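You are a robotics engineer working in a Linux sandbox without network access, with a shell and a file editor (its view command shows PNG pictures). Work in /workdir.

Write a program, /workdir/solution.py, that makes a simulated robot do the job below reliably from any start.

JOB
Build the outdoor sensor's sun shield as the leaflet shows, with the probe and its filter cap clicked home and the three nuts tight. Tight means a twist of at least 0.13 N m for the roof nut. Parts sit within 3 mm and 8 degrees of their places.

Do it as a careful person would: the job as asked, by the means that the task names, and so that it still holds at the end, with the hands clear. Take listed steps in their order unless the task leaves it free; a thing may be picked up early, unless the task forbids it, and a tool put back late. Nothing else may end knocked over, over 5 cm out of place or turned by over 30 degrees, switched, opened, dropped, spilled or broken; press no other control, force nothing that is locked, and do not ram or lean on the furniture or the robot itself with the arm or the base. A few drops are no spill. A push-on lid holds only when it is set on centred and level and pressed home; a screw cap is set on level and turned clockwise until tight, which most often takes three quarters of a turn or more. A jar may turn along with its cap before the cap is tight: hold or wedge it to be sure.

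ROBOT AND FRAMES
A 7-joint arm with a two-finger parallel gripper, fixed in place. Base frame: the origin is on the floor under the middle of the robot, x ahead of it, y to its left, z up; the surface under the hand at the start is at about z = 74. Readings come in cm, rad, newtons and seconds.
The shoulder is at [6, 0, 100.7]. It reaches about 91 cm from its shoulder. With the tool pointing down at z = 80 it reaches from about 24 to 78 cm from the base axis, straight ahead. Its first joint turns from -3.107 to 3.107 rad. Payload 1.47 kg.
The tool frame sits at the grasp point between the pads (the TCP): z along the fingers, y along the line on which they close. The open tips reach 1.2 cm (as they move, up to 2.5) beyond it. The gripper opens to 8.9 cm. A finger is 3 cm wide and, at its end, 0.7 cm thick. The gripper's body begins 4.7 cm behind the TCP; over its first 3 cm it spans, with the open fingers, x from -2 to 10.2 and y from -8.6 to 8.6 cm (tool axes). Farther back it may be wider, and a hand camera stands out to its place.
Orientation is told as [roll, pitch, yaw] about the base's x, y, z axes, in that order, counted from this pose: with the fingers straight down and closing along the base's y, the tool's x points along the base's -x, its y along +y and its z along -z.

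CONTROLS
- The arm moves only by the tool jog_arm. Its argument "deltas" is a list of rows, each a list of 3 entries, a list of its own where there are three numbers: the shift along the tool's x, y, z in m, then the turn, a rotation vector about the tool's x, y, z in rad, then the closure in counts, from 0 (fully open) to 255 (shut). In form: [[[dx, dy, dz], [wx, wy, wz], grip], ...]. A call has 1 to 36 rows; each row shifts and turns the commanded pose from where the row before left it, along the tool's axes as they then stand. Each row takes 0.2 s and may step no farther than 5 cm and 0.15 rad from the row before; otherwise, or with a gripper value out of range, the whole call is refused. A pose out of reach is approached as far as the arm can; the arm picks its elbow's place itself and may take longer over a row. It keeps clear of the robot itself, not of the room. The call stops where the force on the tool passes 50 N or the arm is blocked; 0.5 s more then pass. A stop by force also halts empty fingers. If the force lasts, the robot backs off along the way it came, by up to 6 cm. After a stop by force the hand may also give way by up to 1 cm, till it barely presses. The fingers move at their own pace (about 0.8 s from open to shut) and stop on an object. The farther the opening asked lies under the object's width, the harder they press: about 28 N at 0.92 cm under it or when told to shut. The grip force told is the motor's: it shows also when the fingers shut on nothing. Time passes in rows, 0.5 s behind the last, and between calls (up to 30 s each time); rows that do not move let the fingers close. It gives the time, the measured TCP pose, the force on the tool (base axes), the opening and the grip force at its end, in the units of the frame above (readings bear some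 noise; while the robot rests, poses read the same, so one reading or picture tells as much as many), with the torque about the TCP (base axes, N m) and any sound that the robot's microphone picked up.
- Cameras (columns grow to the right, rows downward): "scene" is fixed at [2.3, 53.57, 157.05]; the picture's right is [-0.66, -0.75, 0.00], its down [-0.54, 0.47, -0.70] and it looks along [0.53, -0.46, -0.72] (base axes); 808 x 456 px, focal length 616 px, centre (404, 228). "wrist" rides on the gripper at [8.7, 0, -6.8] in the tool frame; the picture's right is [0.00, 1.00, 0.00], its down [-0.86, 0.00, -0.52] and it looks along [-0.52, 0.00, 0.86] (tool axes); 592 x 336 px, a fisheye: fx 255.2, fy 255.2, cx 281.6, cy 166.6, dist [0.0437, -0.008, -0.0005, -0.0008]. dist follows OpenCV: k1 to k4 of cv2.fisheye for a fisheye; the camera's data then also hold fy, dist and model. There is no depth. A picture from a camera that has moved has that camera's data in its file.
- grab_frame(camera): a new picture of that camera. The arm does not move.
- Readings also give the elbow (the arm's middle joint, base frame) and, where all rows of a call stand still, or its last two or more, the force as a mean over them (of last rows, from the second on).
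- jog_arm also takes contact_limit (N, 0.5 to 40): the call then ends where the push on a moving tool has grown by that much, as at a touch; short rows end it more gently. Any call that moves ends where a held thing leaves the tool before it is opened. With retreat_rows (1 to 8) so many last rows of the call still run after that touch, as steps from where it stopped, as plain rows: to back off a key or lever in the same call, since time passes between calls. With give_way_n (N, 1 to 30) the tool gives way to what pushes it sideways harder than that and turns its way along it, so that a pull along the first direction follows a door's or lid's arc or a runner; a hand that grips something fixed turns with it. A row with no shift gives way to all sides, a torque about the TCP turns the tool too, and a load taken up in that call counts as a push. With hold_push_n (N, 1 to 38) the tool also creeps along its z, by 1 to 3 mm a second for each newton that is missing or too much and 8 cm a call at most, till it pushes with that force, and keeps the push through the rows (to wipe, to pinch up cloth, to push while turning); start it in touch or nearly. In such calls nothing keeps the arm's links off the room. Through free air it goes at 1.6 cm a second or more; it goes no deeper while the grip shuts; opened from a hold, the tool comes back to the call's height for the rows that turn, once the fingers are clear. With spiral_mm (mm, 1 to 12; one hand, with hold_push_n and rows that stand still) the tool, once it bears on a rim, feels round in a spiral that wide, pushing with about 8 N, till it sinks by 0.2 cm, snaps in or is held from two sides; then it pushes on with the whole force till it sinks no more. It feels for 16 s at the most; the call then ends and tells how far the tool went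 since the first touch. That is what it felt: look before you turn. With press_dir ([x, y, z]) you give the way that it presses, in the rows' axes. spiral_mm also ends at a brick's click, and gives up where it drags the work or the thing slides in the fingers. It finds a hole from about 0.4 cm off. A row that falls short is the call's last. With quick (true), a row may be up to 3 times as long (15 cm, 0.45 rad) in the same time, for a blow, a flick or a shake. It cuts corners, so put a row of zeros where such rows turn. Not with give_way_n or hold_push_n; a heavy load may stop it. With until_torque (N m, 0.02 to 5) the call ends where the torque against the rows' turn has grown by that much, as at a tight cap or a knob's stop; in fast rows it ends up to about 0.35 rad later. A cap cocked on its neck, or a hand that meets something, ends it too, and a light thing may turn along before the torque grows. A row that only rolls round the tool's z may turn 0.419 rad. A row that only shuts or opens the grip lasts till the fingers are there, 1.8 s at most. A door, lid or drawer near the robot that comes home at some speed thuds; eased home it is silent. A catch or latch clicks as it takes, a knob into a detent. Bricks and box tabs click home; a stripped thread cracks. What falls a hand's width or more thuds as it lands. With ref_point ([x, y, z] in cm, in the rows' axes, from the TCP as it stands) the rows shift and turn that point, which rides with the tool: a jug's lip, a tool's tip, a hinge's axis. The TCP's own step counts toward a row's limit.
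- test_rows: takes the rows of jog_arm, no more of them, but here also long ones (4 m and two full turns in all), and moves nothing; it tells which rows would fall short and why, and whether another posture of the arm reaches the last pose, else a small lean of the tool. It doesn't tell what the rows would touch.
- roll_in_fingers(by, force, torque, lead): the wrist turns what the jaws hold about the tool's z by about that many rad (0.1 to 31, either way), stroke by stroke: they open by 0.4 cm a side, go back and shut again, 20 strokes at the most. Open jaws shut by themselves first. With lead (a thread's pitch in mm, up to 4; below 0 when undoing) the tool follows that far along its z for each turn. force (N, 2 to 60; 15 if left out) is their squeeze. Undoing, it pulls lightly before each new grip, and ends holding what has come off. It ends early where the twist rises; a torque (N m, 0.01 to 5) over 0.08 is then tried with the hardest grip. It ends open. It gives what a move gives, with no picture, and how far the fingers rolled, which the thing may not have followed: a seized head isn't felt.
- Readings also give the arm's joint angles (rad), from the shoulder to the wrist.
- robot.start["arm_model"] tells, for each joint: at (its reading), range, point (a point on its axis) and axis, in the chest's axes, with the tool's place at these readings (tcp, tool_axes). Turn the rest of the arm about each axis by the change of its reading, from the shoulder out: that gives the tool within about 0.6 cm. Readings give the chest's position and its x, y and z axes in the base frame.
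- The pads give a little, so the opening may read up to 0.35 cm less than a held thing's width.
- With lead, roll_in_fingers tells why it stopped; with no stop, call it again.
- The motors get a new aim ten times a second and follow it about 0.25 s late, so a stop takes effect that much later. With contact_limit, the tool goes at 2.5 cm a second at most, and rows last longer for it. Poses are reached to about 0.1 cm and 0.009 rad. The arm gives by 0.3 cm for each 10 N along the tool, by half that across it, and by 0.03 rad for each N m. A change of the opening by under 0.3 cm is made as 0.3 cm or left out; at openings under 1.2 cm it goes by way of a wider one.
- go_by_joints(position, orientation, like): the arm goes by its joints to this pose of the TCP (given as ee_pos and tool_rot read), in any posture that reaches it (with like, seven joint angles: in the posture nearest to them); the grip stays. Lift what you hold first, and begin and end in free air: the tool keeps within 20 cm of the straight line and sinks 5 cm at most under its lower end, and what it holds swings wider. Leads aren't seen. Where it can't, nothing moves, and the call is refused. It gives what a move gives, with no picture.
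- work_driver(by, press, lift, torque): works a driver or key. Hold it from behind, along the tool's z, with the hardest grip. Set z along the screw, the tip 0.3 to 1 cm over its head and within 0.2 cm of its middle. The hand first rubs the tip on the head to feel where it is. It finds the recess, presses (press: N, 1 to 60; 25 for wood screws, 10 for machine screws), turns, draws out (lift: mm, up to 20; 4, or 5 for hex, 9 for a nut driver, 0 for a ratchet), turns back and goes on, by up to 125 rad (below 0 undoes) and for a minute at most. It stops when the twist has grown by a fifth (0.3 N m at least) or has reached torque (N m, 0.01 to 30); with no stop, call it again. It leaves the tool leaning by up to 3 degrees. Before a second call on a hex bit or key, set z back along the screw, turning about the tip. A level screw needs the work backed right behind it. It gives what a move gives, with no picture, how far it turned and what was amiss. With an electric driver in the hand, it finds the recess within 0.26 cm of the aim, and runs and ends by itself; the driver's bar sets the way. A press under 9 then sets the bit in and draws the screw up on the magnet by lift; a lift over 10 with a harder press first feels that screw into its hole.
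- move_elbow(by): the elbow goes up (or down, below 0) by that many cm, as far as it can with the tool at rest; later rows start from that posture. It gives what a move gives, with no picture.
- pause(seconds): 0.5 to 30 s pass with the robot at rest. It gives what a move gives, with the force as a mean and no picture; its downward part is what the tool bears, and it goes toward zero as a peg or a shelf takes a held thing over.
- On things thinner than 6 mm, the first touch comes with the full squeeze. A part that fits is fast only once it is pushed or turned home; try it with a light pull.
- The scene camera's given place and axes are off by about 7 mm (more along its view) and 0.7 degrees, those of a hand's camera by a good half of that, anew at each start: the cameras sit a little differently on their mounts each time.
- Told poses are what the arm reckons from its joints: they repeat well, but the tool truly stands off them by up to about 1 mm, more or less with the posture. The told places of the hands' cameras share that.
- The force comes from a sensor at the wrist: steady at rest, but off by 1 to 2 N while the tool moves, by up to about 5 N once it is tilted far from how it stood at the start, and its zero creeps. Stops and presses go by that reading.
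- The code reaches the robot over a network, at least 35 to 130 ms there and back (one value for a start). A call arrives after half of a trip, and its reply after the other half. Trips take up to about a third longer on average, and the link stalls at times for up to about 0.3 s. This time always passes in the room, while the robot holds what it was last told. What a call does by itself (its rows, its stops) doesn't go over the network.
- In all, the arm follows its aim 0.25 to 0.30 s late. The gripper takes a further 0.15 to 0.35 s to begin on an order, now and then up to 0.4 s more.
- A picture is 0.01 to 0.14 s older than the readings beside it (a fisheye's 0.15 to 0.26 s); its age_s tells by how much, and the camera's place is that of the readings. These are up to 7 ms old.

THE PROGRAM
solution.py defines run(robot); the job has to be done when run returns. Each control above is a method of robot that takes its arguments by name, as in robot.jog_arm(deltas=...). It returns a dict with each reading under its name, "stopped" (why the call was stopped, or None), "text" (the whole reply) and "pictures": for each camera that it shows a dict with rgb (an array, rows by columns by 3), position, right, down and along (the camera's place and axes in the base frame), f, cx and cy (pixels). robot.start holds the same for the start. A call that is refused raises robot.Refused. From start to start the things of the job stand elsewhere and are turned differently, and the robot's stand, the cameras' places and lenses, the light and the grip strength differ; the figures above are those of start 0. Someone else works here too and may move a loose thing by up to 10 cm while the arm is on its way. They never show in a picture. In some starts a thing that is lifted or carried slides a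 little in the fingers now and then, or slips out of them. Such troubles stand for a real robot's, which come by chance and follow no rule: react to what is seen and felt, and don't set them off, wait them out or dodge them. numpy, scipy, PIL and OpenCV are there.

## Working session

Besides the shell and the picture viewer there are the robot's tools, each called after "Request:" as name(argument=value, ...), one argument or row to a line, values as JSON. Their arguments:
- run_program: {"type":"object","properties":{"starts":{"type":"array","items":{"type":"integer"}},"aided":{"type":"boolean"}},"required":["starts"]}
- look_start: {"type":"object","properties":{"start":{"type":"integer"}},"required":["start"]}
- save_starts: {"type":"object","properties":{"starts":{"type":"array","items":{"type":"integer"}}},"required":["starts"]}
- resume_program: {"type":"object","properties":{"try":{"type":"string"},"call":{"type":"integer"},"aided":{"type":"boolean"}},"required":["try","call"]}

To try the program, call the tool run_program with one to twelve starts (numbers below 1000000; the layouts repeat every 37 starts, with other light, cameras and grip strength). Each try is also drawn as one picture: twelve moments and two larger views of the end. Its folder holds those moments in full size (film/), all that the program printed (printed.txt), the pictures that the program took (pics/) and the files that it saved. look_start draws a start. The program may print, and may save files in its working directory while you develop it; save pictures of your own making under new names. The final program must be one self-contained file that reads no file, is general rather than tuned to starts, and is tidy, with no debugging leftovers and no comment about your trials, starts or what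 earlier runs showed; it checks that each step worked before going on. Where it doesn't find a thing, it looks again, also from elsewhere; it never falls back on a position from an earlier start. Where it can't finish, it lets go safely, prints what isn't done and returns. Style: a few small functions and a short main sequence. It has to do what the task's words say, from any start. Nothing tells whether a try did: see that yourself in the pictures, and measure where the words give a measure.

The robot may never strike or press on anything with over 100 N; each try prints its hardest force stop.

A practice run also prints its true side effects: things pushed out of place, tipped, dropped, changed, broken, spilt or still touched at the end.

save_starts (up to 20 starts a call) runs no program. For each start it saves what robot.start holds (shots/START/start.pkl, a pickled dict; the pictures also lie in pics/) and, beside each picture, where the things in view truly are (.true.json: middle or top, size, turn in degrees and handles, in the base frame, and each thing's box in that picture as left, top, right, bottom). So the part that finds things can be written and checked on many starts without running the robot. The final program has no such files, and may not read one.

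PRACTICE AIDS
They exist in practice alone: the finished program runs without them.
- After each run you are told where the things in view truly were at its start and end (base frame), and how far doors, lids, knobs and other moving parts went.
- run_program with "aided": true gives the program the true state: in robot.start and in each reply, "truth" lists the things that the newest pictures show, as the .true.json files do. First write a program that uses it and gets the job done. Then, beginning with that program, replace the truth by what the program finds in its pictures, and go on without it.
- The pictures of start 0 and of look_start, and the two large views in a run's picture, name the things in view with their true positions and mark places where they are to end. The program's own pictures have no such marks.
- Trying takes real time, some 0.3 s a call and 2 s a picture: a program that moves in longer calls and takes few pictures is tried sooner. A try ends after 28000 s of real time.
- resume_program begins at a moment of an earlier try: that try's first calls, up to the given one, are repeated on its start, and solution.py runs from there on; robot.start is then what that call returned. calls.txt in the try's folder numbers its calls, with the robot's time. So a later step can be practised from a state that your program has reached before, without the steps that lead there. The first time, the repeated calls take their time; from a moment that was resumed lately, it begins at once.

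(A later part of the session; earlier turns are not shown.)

```bash
cd /workdir; ls; ls runs | tail -5; cat dev/mk.py
```

```text
data
dev
old
pics
runs
shots
solution.py
src
start0
t2.py
tr.py
v
021_start29
021_start33
021_start35
022_start22
023_start22
"""mk.py final|logged : writes solution.py (self-contained either way)"""
import sys,re,glob,shutil
src=''.join(open(f).read() for f in sorted(glob.glob('/workdir/src/[a-z]_*.py')))
n=1+max(int(p.split('/')[-1][:3]) for p in glob.glob('/workdir/runs/[0-9]*')); open('/workdir/old/sol%03d.py'%n,'w').write(src); open('/workdir/dev/sol.py','w').write(src)
if sys.argv[1]=='final':
    out=src[:src.index('\n\ndef note(')]; out=re.sub(r'; note\(.*','',out); out=re.sub(r'(?m)^ *note\(.*\n','',out); assert 'note(' not in out
else:
    main=open('/workdir/dev/main.py').read()
    main=main.replace("sys.path.insert(0,'/workdir/dev')\nimport sol\n","import types\nsol=sys.modules['sol']=types.ModuleType('sol'); exec(compile(SRC,'sol.py','exec'),sol.__dict__)\n").replace('from rec import Rec\n',open('/workdir/dev/rec.py').read()+'\n')
    main=main.replace("json.load(open('/workdir/dev/cfg.json'))",sys.argv[2])
    out='SRC=%r\n'%src+main
compile(out,'solution.py','exec'); open('/workdir/solution.py','w').write(out); print('run',n,len(out.split('\n')),'lines, longest',max(map(len,out.split('\n'))))
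```

```bash
cd /workdir; python3 dev/mk.py logged '{"minutes":300}'; cat dev/main.py; cat dev/rec.py; python3 -c "
import importlib.util
s=importlib.util.spec_from_file_location('solution','solution.py'); m=importlib.util.module_from_spec(s); s.loader.exec_module(m); print(m.run)"; df -h /workdir | tail -1; du -sh runs
```

```text
run 24 66 lines, longest 78783
"""development wrapper: records, logs, saves and restores the job's state"""
import sys,os,pickle,traceback,time,glob,json
sys.path.insert(0,'/workdir/dev')
import sol
from sol import *
from rec import Rec
np.set_printoptions(suppress=True,linewidth=200,precision=2)
def run(robot):
    cfg=json.load(open('/workdir/dev/cfg.json')); robot=Rec(robot); first=0; robot.end=time.time()+60*cfg.get('minutes',120)
    sol.note=lambda *w: robot.log('   >',*[round(float(x),2) if isinstance(x,(float,np.floating)) else x for x in w])
    sol.print=lambda *w: (print(*w),robot.log('   !!',*w))
    t0=time.process_time()
    if cfg.get('quick_nuts'):
        roll=robot.roll_in_fingers
        robot.roll_in_fingers=lambda **k: {**roll(**{**k,'by':2.5}),'stopped':'torque asked for'}
    try:
        if robot.start['time']>1:
            job,first,robot.n,_=pickle.load(open(glob.glob('/workdir/runs/%s/state%02d_*'%tuple(cfg['state']))[0],'rb')); job.arm.robot=robot
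            job.arm.__dict__.setdefault('clicks',0); job.__dict__.setdefault('rounds',1); job.bench.__dict__.setdefault('failed',[]); job.arm.read(robot.start)
            for t,st in zip(job.bench.built[1:],leaflet()): t.pose[2,3]=job.foot.pose[2,3]+st[1][2,3]
        else:
            job=Job(robot); job.get_to_know(); robot.log('   > mount',job.arm.mount*[1,1,1,100,100,100],[t.kind for t in job.bench.loose])
        for k,step in list(enumerate(leaflet()))[first:cfg.get('until',99)]:
            job.arm.rise(0); job.arm.robot=None
            pickle.dump((job,k,robot.n,job.arm.reply['ee_pos']),open('state%02d_c%d_t%.1f.pkl'%(k,robot.n-1,job.arm.reply['time']),'wb')); job.arm.robot=robot
            robot.log('== step',k,step[0],'cpu %.0f'%(time.process_time()-t0))
            if k in cfg.get('skip',[]): continue
            job.build(*step)
            if robot.truth: robot.log('   T',[(t['name'][-6:],t['centre'],t['tilt']) for t in robot.truth if apart(t['centre'],job.foot.middle)<5 and (step[0].split()[-1] in t['name'] or 'foot' in t['name'])][-4:])
        job.withdraw(); print('done',job.arm.reply['time'])
    except Exception:
        tb=traceback.format_exc(); robot.log(tb); print(tb.splitlines()[-1])
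"""recording proxy used while developing"""
import pickle,time,traceback,numpy as np
class Rec:
    def __init__(s,r):
        s.r=r; s.start=r.start; s.Refused=r.Refused; s.f=open('rec00.pkl','wb'); s.part=0; s.lg=open('log.txt','w'); s.n=0; s.t=0; s.truth=None; s.end=time.time()+1e6; s.dump('start',{},r.start)
    def dump(s,name,k,o):
        if s.f.tell()>30e6: s.part+=1; s.f=open('rec%02d.pkl'%s.part,'wb')
        pickle.dump((name,k,o),s.f); s.f.flush()
    def log(s,*a): print(*a,file=s.lg,flush=True)
    def __getattr__(s,name):
        def call(**k):
            s.n+=1
            if time.time()>s.end: raise TimeoutError('wall clock guard')
            try: o=getattr(s.r,name)(**k)
            except s.r.Refused as e:
                s.dump(name,k,str(e)); s.log('#%d'%s.n,name,'REFUSED',str(e)[:200],k); raise
            s.dump(name,k,dict(o)); s.truth=o.get('truth',s.truth)
            who='<'.join(f.name for f in traceback.extract_stack()[-2:-7:-1] if f.name not in('<genexpr>','slide','rise','swing','look'))
            if name=='grab_frame': s.log('#%d'%s.n,'pic',who); return o
            std={'stopped','text','time','ee_pos','tool_rot','ft_force','moment','width','grip_force','joint angles','elbow',"joints allow a turn about the tool's z of",'chest position','chest axes','truth','pictures','mean force'}
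            s.log('#%d'%s.n,name[:3],who,'t%.0f'%o['time'],time.strftime('%H%M%S'),o['ee_pos'],'F',o['ft_force'],'w',o['width'],(o['stopped'] or '')[:70],{k[:14]:str(v)[:90] for k,v in o.items() if k not in std and not k.startswith('stop')} or '',*[l for l in o['text'].split('\n') if ':' not in l])
            return o
        return call
def load(run):
    import glob
    out=[]
    for p in sorted(glob.glob('/workdir/runs/%s/rec*.pkl'%run)):
        f=open(p,'rb')
        while True:
            try: out.append(pickle.load(f))
            except (EOFError,pickle.UnpicklingError): break
    return out
<function run at 0x7ff6b9aae520>
/dev/vda        252G  4.8G   77G   6% /
3.0G	runs
```

```bash
cd /workdir; cat src/g_*.py
```

```text
# ---------------------------------------------------------------- the job

SURVEY = ((0, 40, 0), (16, 38, 0), (8, 32, 110), (-8, 32, -110), (-16, 38, 0))
MOUNT_PLAY = np.array([0.4, 0.4, 0.6, 0.008, 0.008, 0.008])
RELEASE, TORQUE = 0.55, 0.17
SEARCHES = ((0.14, 0), (0.24, 45), (0.33, 0))
ENTERED = {'probe': 0.27, 'cap': 0.55}


class Job:
    def __init__(self, robot):
        self.arm, pictures = Arm(robot), robot.start['pictures']
        views = [View(pictures['scene']), View(pictures['wrist'], self.arm.mount, self.arm.pose, self.arm.opening)]
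        board = find_board(views, self.arm.pose[:3, 3])
        if board is None:
            board = find_board([View(robot.grab_frame(camera='scene')['pictures']['scene'])], self.arm.pose[:3, 3])
        if board is None:
            raise GiveUp('the board is not to be seen')
        self.bench = Bench(*board)
        self.pilot, self.origin, self.rounds = Pilot(self.arm, self.bench), None, 0

    @property
    def foot(self):
        return self.bench.built[0]

    def survey(self):
        """Pictures of the whole board, each time from other places."""
        frame, shift = self.bench.frame, (0, -8, 5)[self.rounds % 3]
        self.rounds += 1
        return [self.pilot.view_of(carry(frame, (shift, y, 0)), far, bearing(frame[:3, 0]) + (turn + 4 * shift) * DEG)
                for y, far, turn in SURVEY]

    def look_at_foot(self, unlike=None):
        point = carry(self.foot.pose, (0, 0, 10))
        return self.pilot.view_of(point, 20, bearing(point), unlike)

    def take_stock(self):
        """Looks over the whole board again, and at the foot from near by."""
        bench, close = self.bench, None
        for _ in range(3):
            views = self.survey()
            find_foot(views, bench.built, 14)
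            close = self.look_at_foot(close)
            if find_foot([close], bench.built, 3):
                note('stock', self.foot.middle, bearing(self.foot.pose[:3, 0]) / DEG)
                return bench.take_stock(views, bench.frame[:3, 3], 55)
        raise GiveUp('the foot is not to be seen')

    def get_to_know(self):
        """Finds the foot and the parts, and corrects the camera's mount on them: first on the discs' rims alone."""
        arm, bench, built = self.arm, self.bench, [Thing('foot', self.bench.frame.copy())]
        for _ in range(3):
            views = self.survey()
            rims = [rim_of(disc) for disc in find_discs(views, bench.frame[:3, 3], 50, bench)]
            fit(views, [([rim], play(1, 0, 0, 0)) for rim in rims], (), (12, 10, 8, 6, 4, 3), MOUNT_PLAY * 1.5)
            if find_foot(views, built, 30):
                break
        else:
            raise GiveUp('the foot is not to be seen')
        bench.built = built
        level = [disc for disc in find_discs(views, bench.frame[:3, 3], 50, bench) + built if disc.axis[2] > 0.995]
        fit(views, [([disc], play(0.5, 0, 0, 3)) for disc in level], built, (4, 3, 2, 1.5, 1.5), MOUNT_PLAY)
        note('mount', arm.mount * [1, 1, 1, 100, 100, 100])
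        above = pose((*self.foot.middle[:2], BOARD + ROD_TOP + 4.5))
        around = [arm.look() for turn in (-110, 0, 110)
                  if self.pilot.travel(above @ hand(bearing(self.foot.middle) + turn * DEG))]
        if len(around) > 1 and self.see_foot(around[1]):
            fit(around, [([self.foot], play(0.3, 0.02, 0.1, 2))], (), (3, 2, 1.5, 1.5), MOUNT_PLAY / 4)
        bench.frame, bench.half = find_board(views, bench.frame[:3, 3]) or (bench.frame, bench.half)
        bench.take_stock(views, bench.frame[:3, 3], 55)
        bench.fixed = find_pegs(views, bench)

    def next_of(self, kind, near, handicap=0):
        """The nearest loose part of this kind; lying on its side, and each failed grasp, count as so much farther."""
        def distance(thing):
            failures = sum(apart(failed[:3, 3], thing.middle) < 3.5 for failed in self.bench.failed)
            return apart(thing.middle, near) + handicap * (thing.lying + failures)

        return min((thing for thing in self.bench.loose if thing.kind == kind), key=distance, default=None)

    def find(self, kind):
        """A loose part of this kind, as close pictures show it."""
        bench, pilot = self.bench, self.pilot
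        for _ in range(5):
            part = self.next_of(kind, self.arm.pose[:3, 3], 100)
            if part:
                views = [pilot.view_of(part.middle, 22 if kind in DISCS else 19, bearing(part.middle))]
                if kind not in DISCS:
                    views.append(pilot.view_of(part.middle, 19, heading_of(self.arm.pose), views[0]))
                bench.take_stock(views, part.middle, 11)
                seen = self.next_of(kind, part.middle)
                if seen and apart(seen.middle, part.middle) < 3:
                    self.refit(views, seen)
                    if kind == 'cap' and not part.either_way and abs(seen.axis @ part.axis) > 0.7:
                        seen.point_along(part.axis)
                    return seen, views
                if seen and apart(seen.middle, part.middle) < 11:
                    continue
            self.take_stock()
        raise GiveUp(f'no {kind} is to be seen')

    def refit(self, views, part):
        """Fits a loose part to the pictures and tells whether the last of them shows it there."""
        spread = play(0.3, 0.05, 2, 5) if part.kind in DISCS else play(0.2, 0.02, 0.1, 5 * part.lying)
        others = [thing for thing in self.bench.things if apart(thing.middle, part.middle) < 14]
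        fit(views, [([part], spread)], others, (4, 3, 2, 1.5))
        note('refit', part.kind, part.middle, agreement(views[-1:], part, others), filling(views[-1], part))
        return agreement(views[-1:], part, others) > 0.3 or part.kind not in DISCS and filling(views[-1], part) > 0.25

    def hover(self, kind):
        """Brings the open fingers over a part of this kind; gives the part and the way to take it."""
        arm, (part, views) = self.arm, self.find(kind)
        for _ in range(7):
            if kind == 'cap':
                find_mouth(views[-1], part)
            options = [way._replace(cost=way.cost - 0.5 * arm.is_over(way.tool)) for way in grasps(self.bench, part)]
            grasp = next(self.pilot.reachable(options), None)
            if grasp is None:
                self.bench.failed += [part.pose] * 2
                raise Retry('the fingers cannot get at it')
            note('grasp', grasp.cost, grasp.detours, part.either_way, heading_of(grasp.tool) / DEG)
            if abs(arm.opening - grasp.opening) > 0.3:
                arm.grip(grasp.opening)
            if arm.is_over(grasp.tool):
                return part, grasp
            if not self.pilot.travel(grasp.tool, 3.5):
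                self.bench.failed.append(grasp.tool)
                continue
            views = [arm.look()]
            if not self.refit(views, part):
                raise Retry('it is not where it was')
        raise Retry('the hand does not get over it')

    def pick(self, kind):
        """Takes a part of this kind; tells whether it is held in the way in which it can be fitted."""
        arm, bench, (part, grasp) = self.arm, self.bench, self.hover(kind)
        down = arm.slide(raised(grasp.tool, 0.9), 0.5, contact_limit=5) and arm.creep(grasp.tool)
        if down:
            arm.grip(0)
        if not down or abs(arm.opening - grasp.width) > 0.3:
            bench.failed.append(grasp.tool)
            arm.grip(grasp.opening)
            arm.rise(4)
            raise Retry('the fingers did not close on it' if down else 'the fingers met something')
        bench.loose.remove(part)
        if kind in ('probe', 'sleeve') and not part.lying:
            bench.fixed.append(Thing('holder' if kind == 'probe' else 'peg', part.pose))
        arm.held, self.origin = as_gripped(part, arm.pose), part.middle
        arm.rise(1.5, 0.5)
        arm.rise(2.5)
        self.see_held(arm.look())
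        return not grasp.detours and arm.held.axis[2] < 0

    def see_held(self, view):
        """Measures how the part sits in the fingers, and gives it as it now is in the base frame."""
        arm, kind = self.arm, self.arm.held.kind
        steady, slid = (Thing(kind, arm.pose @ arm.held.pose) for _ in range(2))
        if kind in DISCS:
            snug, loose = play(0.2, 0.1, 1, 3), play(0.3, 0.4, 5, 5)
        else:
            from_above = unit(view.eye - slid.middle)[2] > 0.9
            snug, loose = play(0.1, 0.02, 0.1, 0), play(0.4, 0.02, 0.1, 0) if from_above else play(0.04, 0.4, 0.1, 0)
        axes = np.kron(np.eye(2), steady.pose[:3, :3]) * snug
        fit([view], [([steady], axes @ axes.T)], (), (4, 3, 2, 1.5, 1.5))
        fit([view], [([slid], loose)], (), (12, 9, 6, 4, 2, 1.5, 1.5))
        part = slid if agreement([view], slid, []) > agreement([view], steady, []) + 0.15 else steady
        note('held', part is slid, *[w for p in (steady, slid) for w in (agreement([view], p, []), (inv(arm.pose @ arm.held.pose) @ p.pose)[:3, 3], np.arccos(min(1, p.axis @ (arm.pose @ arm.held.pose)[:3, 2])) / DEG)])
        if kind == 'cap':
            find_mouth(view, part)
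        arm.held.pose = inv(arm.pose) @ part.pose
        return part

    def places_for(self, held, opening):
        """(tool pose, the part at rest) for the best few ways to put the held part down and take it again."""
        bench, reachable = self.bench, self.pilot.reachable
        spots = itertools.islice(bench.free_spots(self.origin, held.radius), 6)
        options = [(cost + rank / 8 + bench.crowding(tool, opening), tool, part)
                   for rank, spot in enumerate(spots) for cost, tool, part in settings(held, spot)]
        for direct, count in ((True, 4), (False, 14)):
            ways = ((cost + then.cost, tool, part) for cost, tool, part in reachable(options, 6)
                    for then in itertools.islice(reachable(grasps(bench, part, direct)), 1))
            for _, tool, part in sorted(itertools.islice(ways, count), key=lambda way: way[0])[:3]:
                yield tool, part

    def put_down(self):
        """Sets the held part on a free spot, so that it is easier to take next."""
        arm, opening = self.arm, self.arm.opening + 1.2
        for tool, part in self.places_for(arm.held, opening):
            if self.pilot.travel(tool, 2):
                note('put', part.middle, part.axis, heading_of(tool) / DEG, np.arcsin(tool[2, 0]) / DEG)
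                if arm.slide(raised(tool, 0.4), 0.5, contact_limit=4):
                    arm.rise(-0.45, 0.12, contact_limit=3)
                arm.grip(opening)
                arm.rise(3)
                return self.bench.loose.append(part)
        raise GiveUp(f'there is no place to put the {arm.held.kind} down')

    def see_foot(self, view, blockers=()):
        """Measures where the foot stands, and tells whether the picture shows it there."""
        built, before = self.bench.built, self.foot.pose
        level = pose((*before[:2, 3], BOARD), (0, 0, bearing(before[:3, 0]))) @ inv(before)
        share, motion = fit_stack([view], built, level, blockers)
        note('foot', share, (motion @ before)[:3, 3], (motion @ before - before)[:3, 3], turn_of(motion) / DEG)
        if share > 0.33:
            move(built, motion)
        return share > 0.33

    def over(self, seat, height):
        """The tool pose at which the held part is this high over its seat."""
        return raised(self.foot.pose @ seat, height) @ inv(self.arm.held.pose)

    def sight(self):
        """Measures the held part and the foot in one picture."""
        view = self.arm.look()
        if not self.see_foot(view, [self.see_held(view)]):
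            raise Retry('the foot is not where it was')

    def approach(self, seat, entry):
        """Brings the held part over its seat, from the best side; gives the seat turned to suit."""
        arm, bench, kind = self.arm, self.bench, self.arm.held.kind
        lowest, clear, options = 0 if kind in ENTERED else entry - 0.8, ROD_TOP + 1.2 - seat[2, 3], []
        probe = bench.built[-1] if kind == 'cap' else None
        for turn in HEADINGS if kind in ('sleeve', 'nut') else THIRDS:
            tool = self.over(seat @ spin(turn), lowest)
            hidden = bench.hides(carry(tool, arm.held.middle), carry(tool, (8.7, 0, -6.8)))
            awkward = abs(wrap(heading_of(tool) - bearing(self.foot.middle))) / 5
            options.append((bench.crowding(tool, arm.opening, probe) + awkward + hidden, tool, seat @ spin(turn)))
        for cost, tool, seat in itertools.islice(self.pilot.reachable(options, clear - lowest + 5), 3):
            if kind in DISCS:
                tool = min((tool @ pose((-3, side, 0)) for side in (-9, 9)), key=lambda aside: apart(aside[:3, 3], 0))
            if self.pilot.travel(tool, clear - lowest):
                break
        else:
            raise Retry('it cannot be brought to its place')
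        note('place', cost, heading_of(arm.pose) / DEG)
        self.sight()
        arm.slide(self.over(seat, clear - 0.2), 1.5)
        if kind in ENTERED:
            if min(bench.gaps(self.over(seat, 0), arm.opening, skip=probe)) < 0.05 or arm.held.axis[2] > 0:
                raise Retry('it sits askew in the fingers')
            if not arm.slide(self.over(seat, entry + 1.2), contact_limit=5):
                raise Retry('the fingers met the rods')
            self.sight()
        return seat

    def thread_on(self, seat, entry):
        """Brings the held part to its seat and into it, trying ever wider around where it bears on a rim."""
        arm = self.arm
        for spread, turn in SEARCHES:
            seat = self.approach(seat, entry)
            around = spread * toward(heading_of(arm.pose) + (turn + np.array([0, 180, 90, 270])) * DEG)
            for spot in (np.zeros(3), *around):
                arm.creep(pose(spot) @ self.over(seat, entry + 0.3))
                entered = self.enters(seat, entry)
                note('feel', entered, (arm.pose - self.over(seat, entry))[:3, 3])
                if entered:
                    return
                arm.rise(self.over(seat, entry + 0.8)[2, 3] - arm.pose[2, 3], 0.3, contact_limit=6)
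        raise Retry('it does not go on')

    def enters(self, seat, entry):
        """Lowers the held part into its seat, or along the rods as far as the hand has room; tells whether it went."""
        arm, kind, rim = self.arm, self.arm.held.kind, self.over(seat, entry)[2, 3]
        if kind == 'nut':
            arm.rise(-1.0, 0.12, contact_limit=3)
            return self.has_caught()
        if kind in ENTERED:
            if not arm.rise(-1.0, 0.12, contact_limit=7):
                arm.press(10, 0.5)
            return rim - arm.pose[2, 3] > ENTERED[kind]
        tools = (self.over(seat, height) for height in np.arange(0.1, entry - 0.8, 0.1))
        floor = next((tool[2, 3] for tool in tools
                      if min(self.bench.gaps(raised(tool, -0.25), arm.opening + RELEASE)) > 0.02), rim - 0.8)
        if arm.let_down(rim - 0.7, 0.12):
            arm.let_down(floor, 0.4)
        return rim - arm.pose[2, 3] > min(2.0, rim - floor - 0.3)

    def has_caught(self):
        """Gives the nut the start of a turn and pulls lightly, twice; tells whether the thread holds it."""
        arm = self.arm
        axis = pose((arm.pose @ arm.held.pose)[:3, 3])
        arm.slide(axis @ spin(-0.5) @ inv(axis) @ arm.aim)
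        return not any(arm.rise(0.6, 0.06, contact_limit=3) for _ in range(2))

    def push_in(self, seat, entry, force):
        """Pushes the held probe or cap into its seat and tells whether it clicked."""
        arm, clicks = self.arm, self.arm.clicks
        self.thread_on(seat, entry)
        if arm.clicks == clicks:
            arm.press(force, max(arm.pose[2, 3] - self.over(seat, -0.25)[2, 3], 0.3))
        note('pressed', arm.clicks - clicks, (arm.pose - self.over(seat, 0))[:3, 3])
        return arm.clicks > clicks

    def plug_in(self, seat, entry):
        """Clicks the probe home. As it cannot stand by itself, it is held until it clicks or withstands a pull."""
        arm = self.arm
        for _ in range(3):
            clicked = self.push_in(seat, entry, 34)
            if clicked or not arm.rise(1.5, 0.2, contact_limit=6):
                arm.grip(arm.opening + RELEASE)
                return clicked
        raise Retry('it does not click home')

    def cap_on(self, seat, entry):
        """Clicks the cap home: in the fingers or, if that is not enough, with the shut fingers on its top."""
        arm, clicks, opening = self.arm, self.arm.clicks, self.arm.opening + RELEASE
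        self.push_in(seat, entry, 20)
        top = carry(self.foot.pose @ seat, (0, 0, arm.held.height))
        arm.grip(opening)
        for _ in range(2):
            if arm.clicks == clicks:
                tool = pinch(top, heading_of(arm.pose), 60, -0.25, -0.9, 0)
                arm.rise(tool[2, 3] + 0.7 - arm.pose[2, 3], 0.5)
                arm.creep(tool)
                arm.grip(0)
                arm.press(45, 1.3)
                note('ledge', arm.clicks - clicks, (arm.pose - tool)[:3, 3], arm.opening)
                arm.grip(opening)
        return arm.clicks > clicks

    def set_on(self, seat, entry):
        """Lets a part go on the rods, where it only rests; it may also have slipped down on them by itself."""
        arm = self.arm
        try:
            self.thread_on(seat, entry)
        except Retry:
            if arm.held or apart(arm.pose[:3, 3], self.foot.middle) > 6:
                raise
        arm.grip(arm.opening + RELEASE)
        return False

    def screw_on(self, seat, entry):
        """Starts the nut on its rod, runs it down and tells whether the twist rose to the torque."""
        arm = self.arm
        self.thread_on(seat, entry)
        top = carry(arm.pose @ arm.held.pose, (0, 0, arm.held.height))
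        arm.grip(arm.opening + RELEASE)
        arm.slide(pinch(top, heading_of(arm.pose), 0, 0, 0.75, 2.0), 0.1)
        for _ in range(6):
            arm.read(arm.robot.roll_in_fingers(by=14, force=15, torque=TORQUE, lead=0.8))
            if 'torque asked for' in str(arm.reply['stopped']):
                return True
        return False

    def is_seated(self):
        """Backs off and tells whether a picture, if need be a second one, shows the last part in its place."""
        *below, part = built = self.bench.built
        self.arm.rise(6, 1.0, contact_limit=8)
        view = None
        for _ in range(2):
            view = self.look_at_foot(view) if view else self.arm.look()
            if self.see_foot(view) or find_foot([view], built, 3):
                seen = Thing(part.kind, part.pose)
                fit([view], [([seen], play(0.03, 0.5, 1, 1))], below)
                note('placed', seen.kind, agreement([view], seen, below), (inv(part.pose) @ seen.pose)[:3, 3])
                if agreement([view], seen, below) > 0.3 and norm(seen.middle - part.middle) < 0.4:
                    return True
        return False

    def fit_part(self, kind, seat, entry):
        """Fits the held part. It counts as fitted if it was felt to go home or is seen in its place."""
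        way = {'probe': self.plug_in, 'cap': self.cap_on, 'nut': self.screw_on}.get(kind, self.set_on)
        home = way(seat, entry)
        self.bench.built.append(Thing(kind, self.foot.pose @ seat))
        if not self.is_seated() and not home:
            self.bench.built.pop()
            raise Retry('it is not in its place')
        if kind in ('cap', 'nut') and not home:
            raise GiveUp(f'the {kind} does not go home')

    def build(self, kind, seat, entry):
        unsure = False
        for _ in range(9):
            try:
                if self.arm.held:
                    self.put_down()
                if unsure:
                    self.take_stock()
                unsure = False
                if self.pick(kind):
                    return self.fit_part(kind, seat, entry)
            except Retry as trouble:
                print(f'{kind}: {trouble}; looking again')
                unsure = True
        raise GiveUp(f'the {kind} could not be fitted')

    def withdraw(self):
        """Puts down what is still in the fingers and takes the hand clear of everything."""
        with contextlib.suppress(Retry, GiveUp, self.arm.robot.Refused):
            if self.arm.held:
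                self.put_down()
            self.arm.rise(max(BOARD + ROD_TOP + 10 - self.arm.pose[2, 3], 0), contact_limit=8)


def leaflet():
    """The leaflet's steps: each part, its seat on the foot, and how far over the seat it starts to enter."""
    def on_rods(kind, height):
        return [(kind, pose((x, y, height)), ROD_TOP - height) for x, y, _ in ROD_CIRCLE * toward(THIRDS)]

    steps = [('probe', pose((0, 0, 2.0)), 1.0), ('cap', pose((0, 0, 7.0)), 1.2)]
    for kind, height in zip(['ring'] * 6 + ['shut louvre'], 1.8 + 1.6 * np.arange(7)):
        steps.append((kind, pose((0, 0, height)), ROD_TOP - height))
    return steps + on_rods('sleeve', 13.0) + [('roof', pose((0, 0, 14.0)), 1.0)] + on_rods('nut', 15.2)


def run(robot):
    steps, job = leaflet(), None
    try:
        job = Job(robot)
        job.get_to_know()
        while steps:
            job.build(*steps[0])
            steps.pop(0)
        print('The sun shield is built.')
    except (GiveUp, robot.Refused) as trouble:
        print(f'Stopped, as {trouble}. Not fitted:', ', '.join(kind for kind, _, _ in steps))
    if job:
        job.withdraw()


def note(*words):
    pass
```

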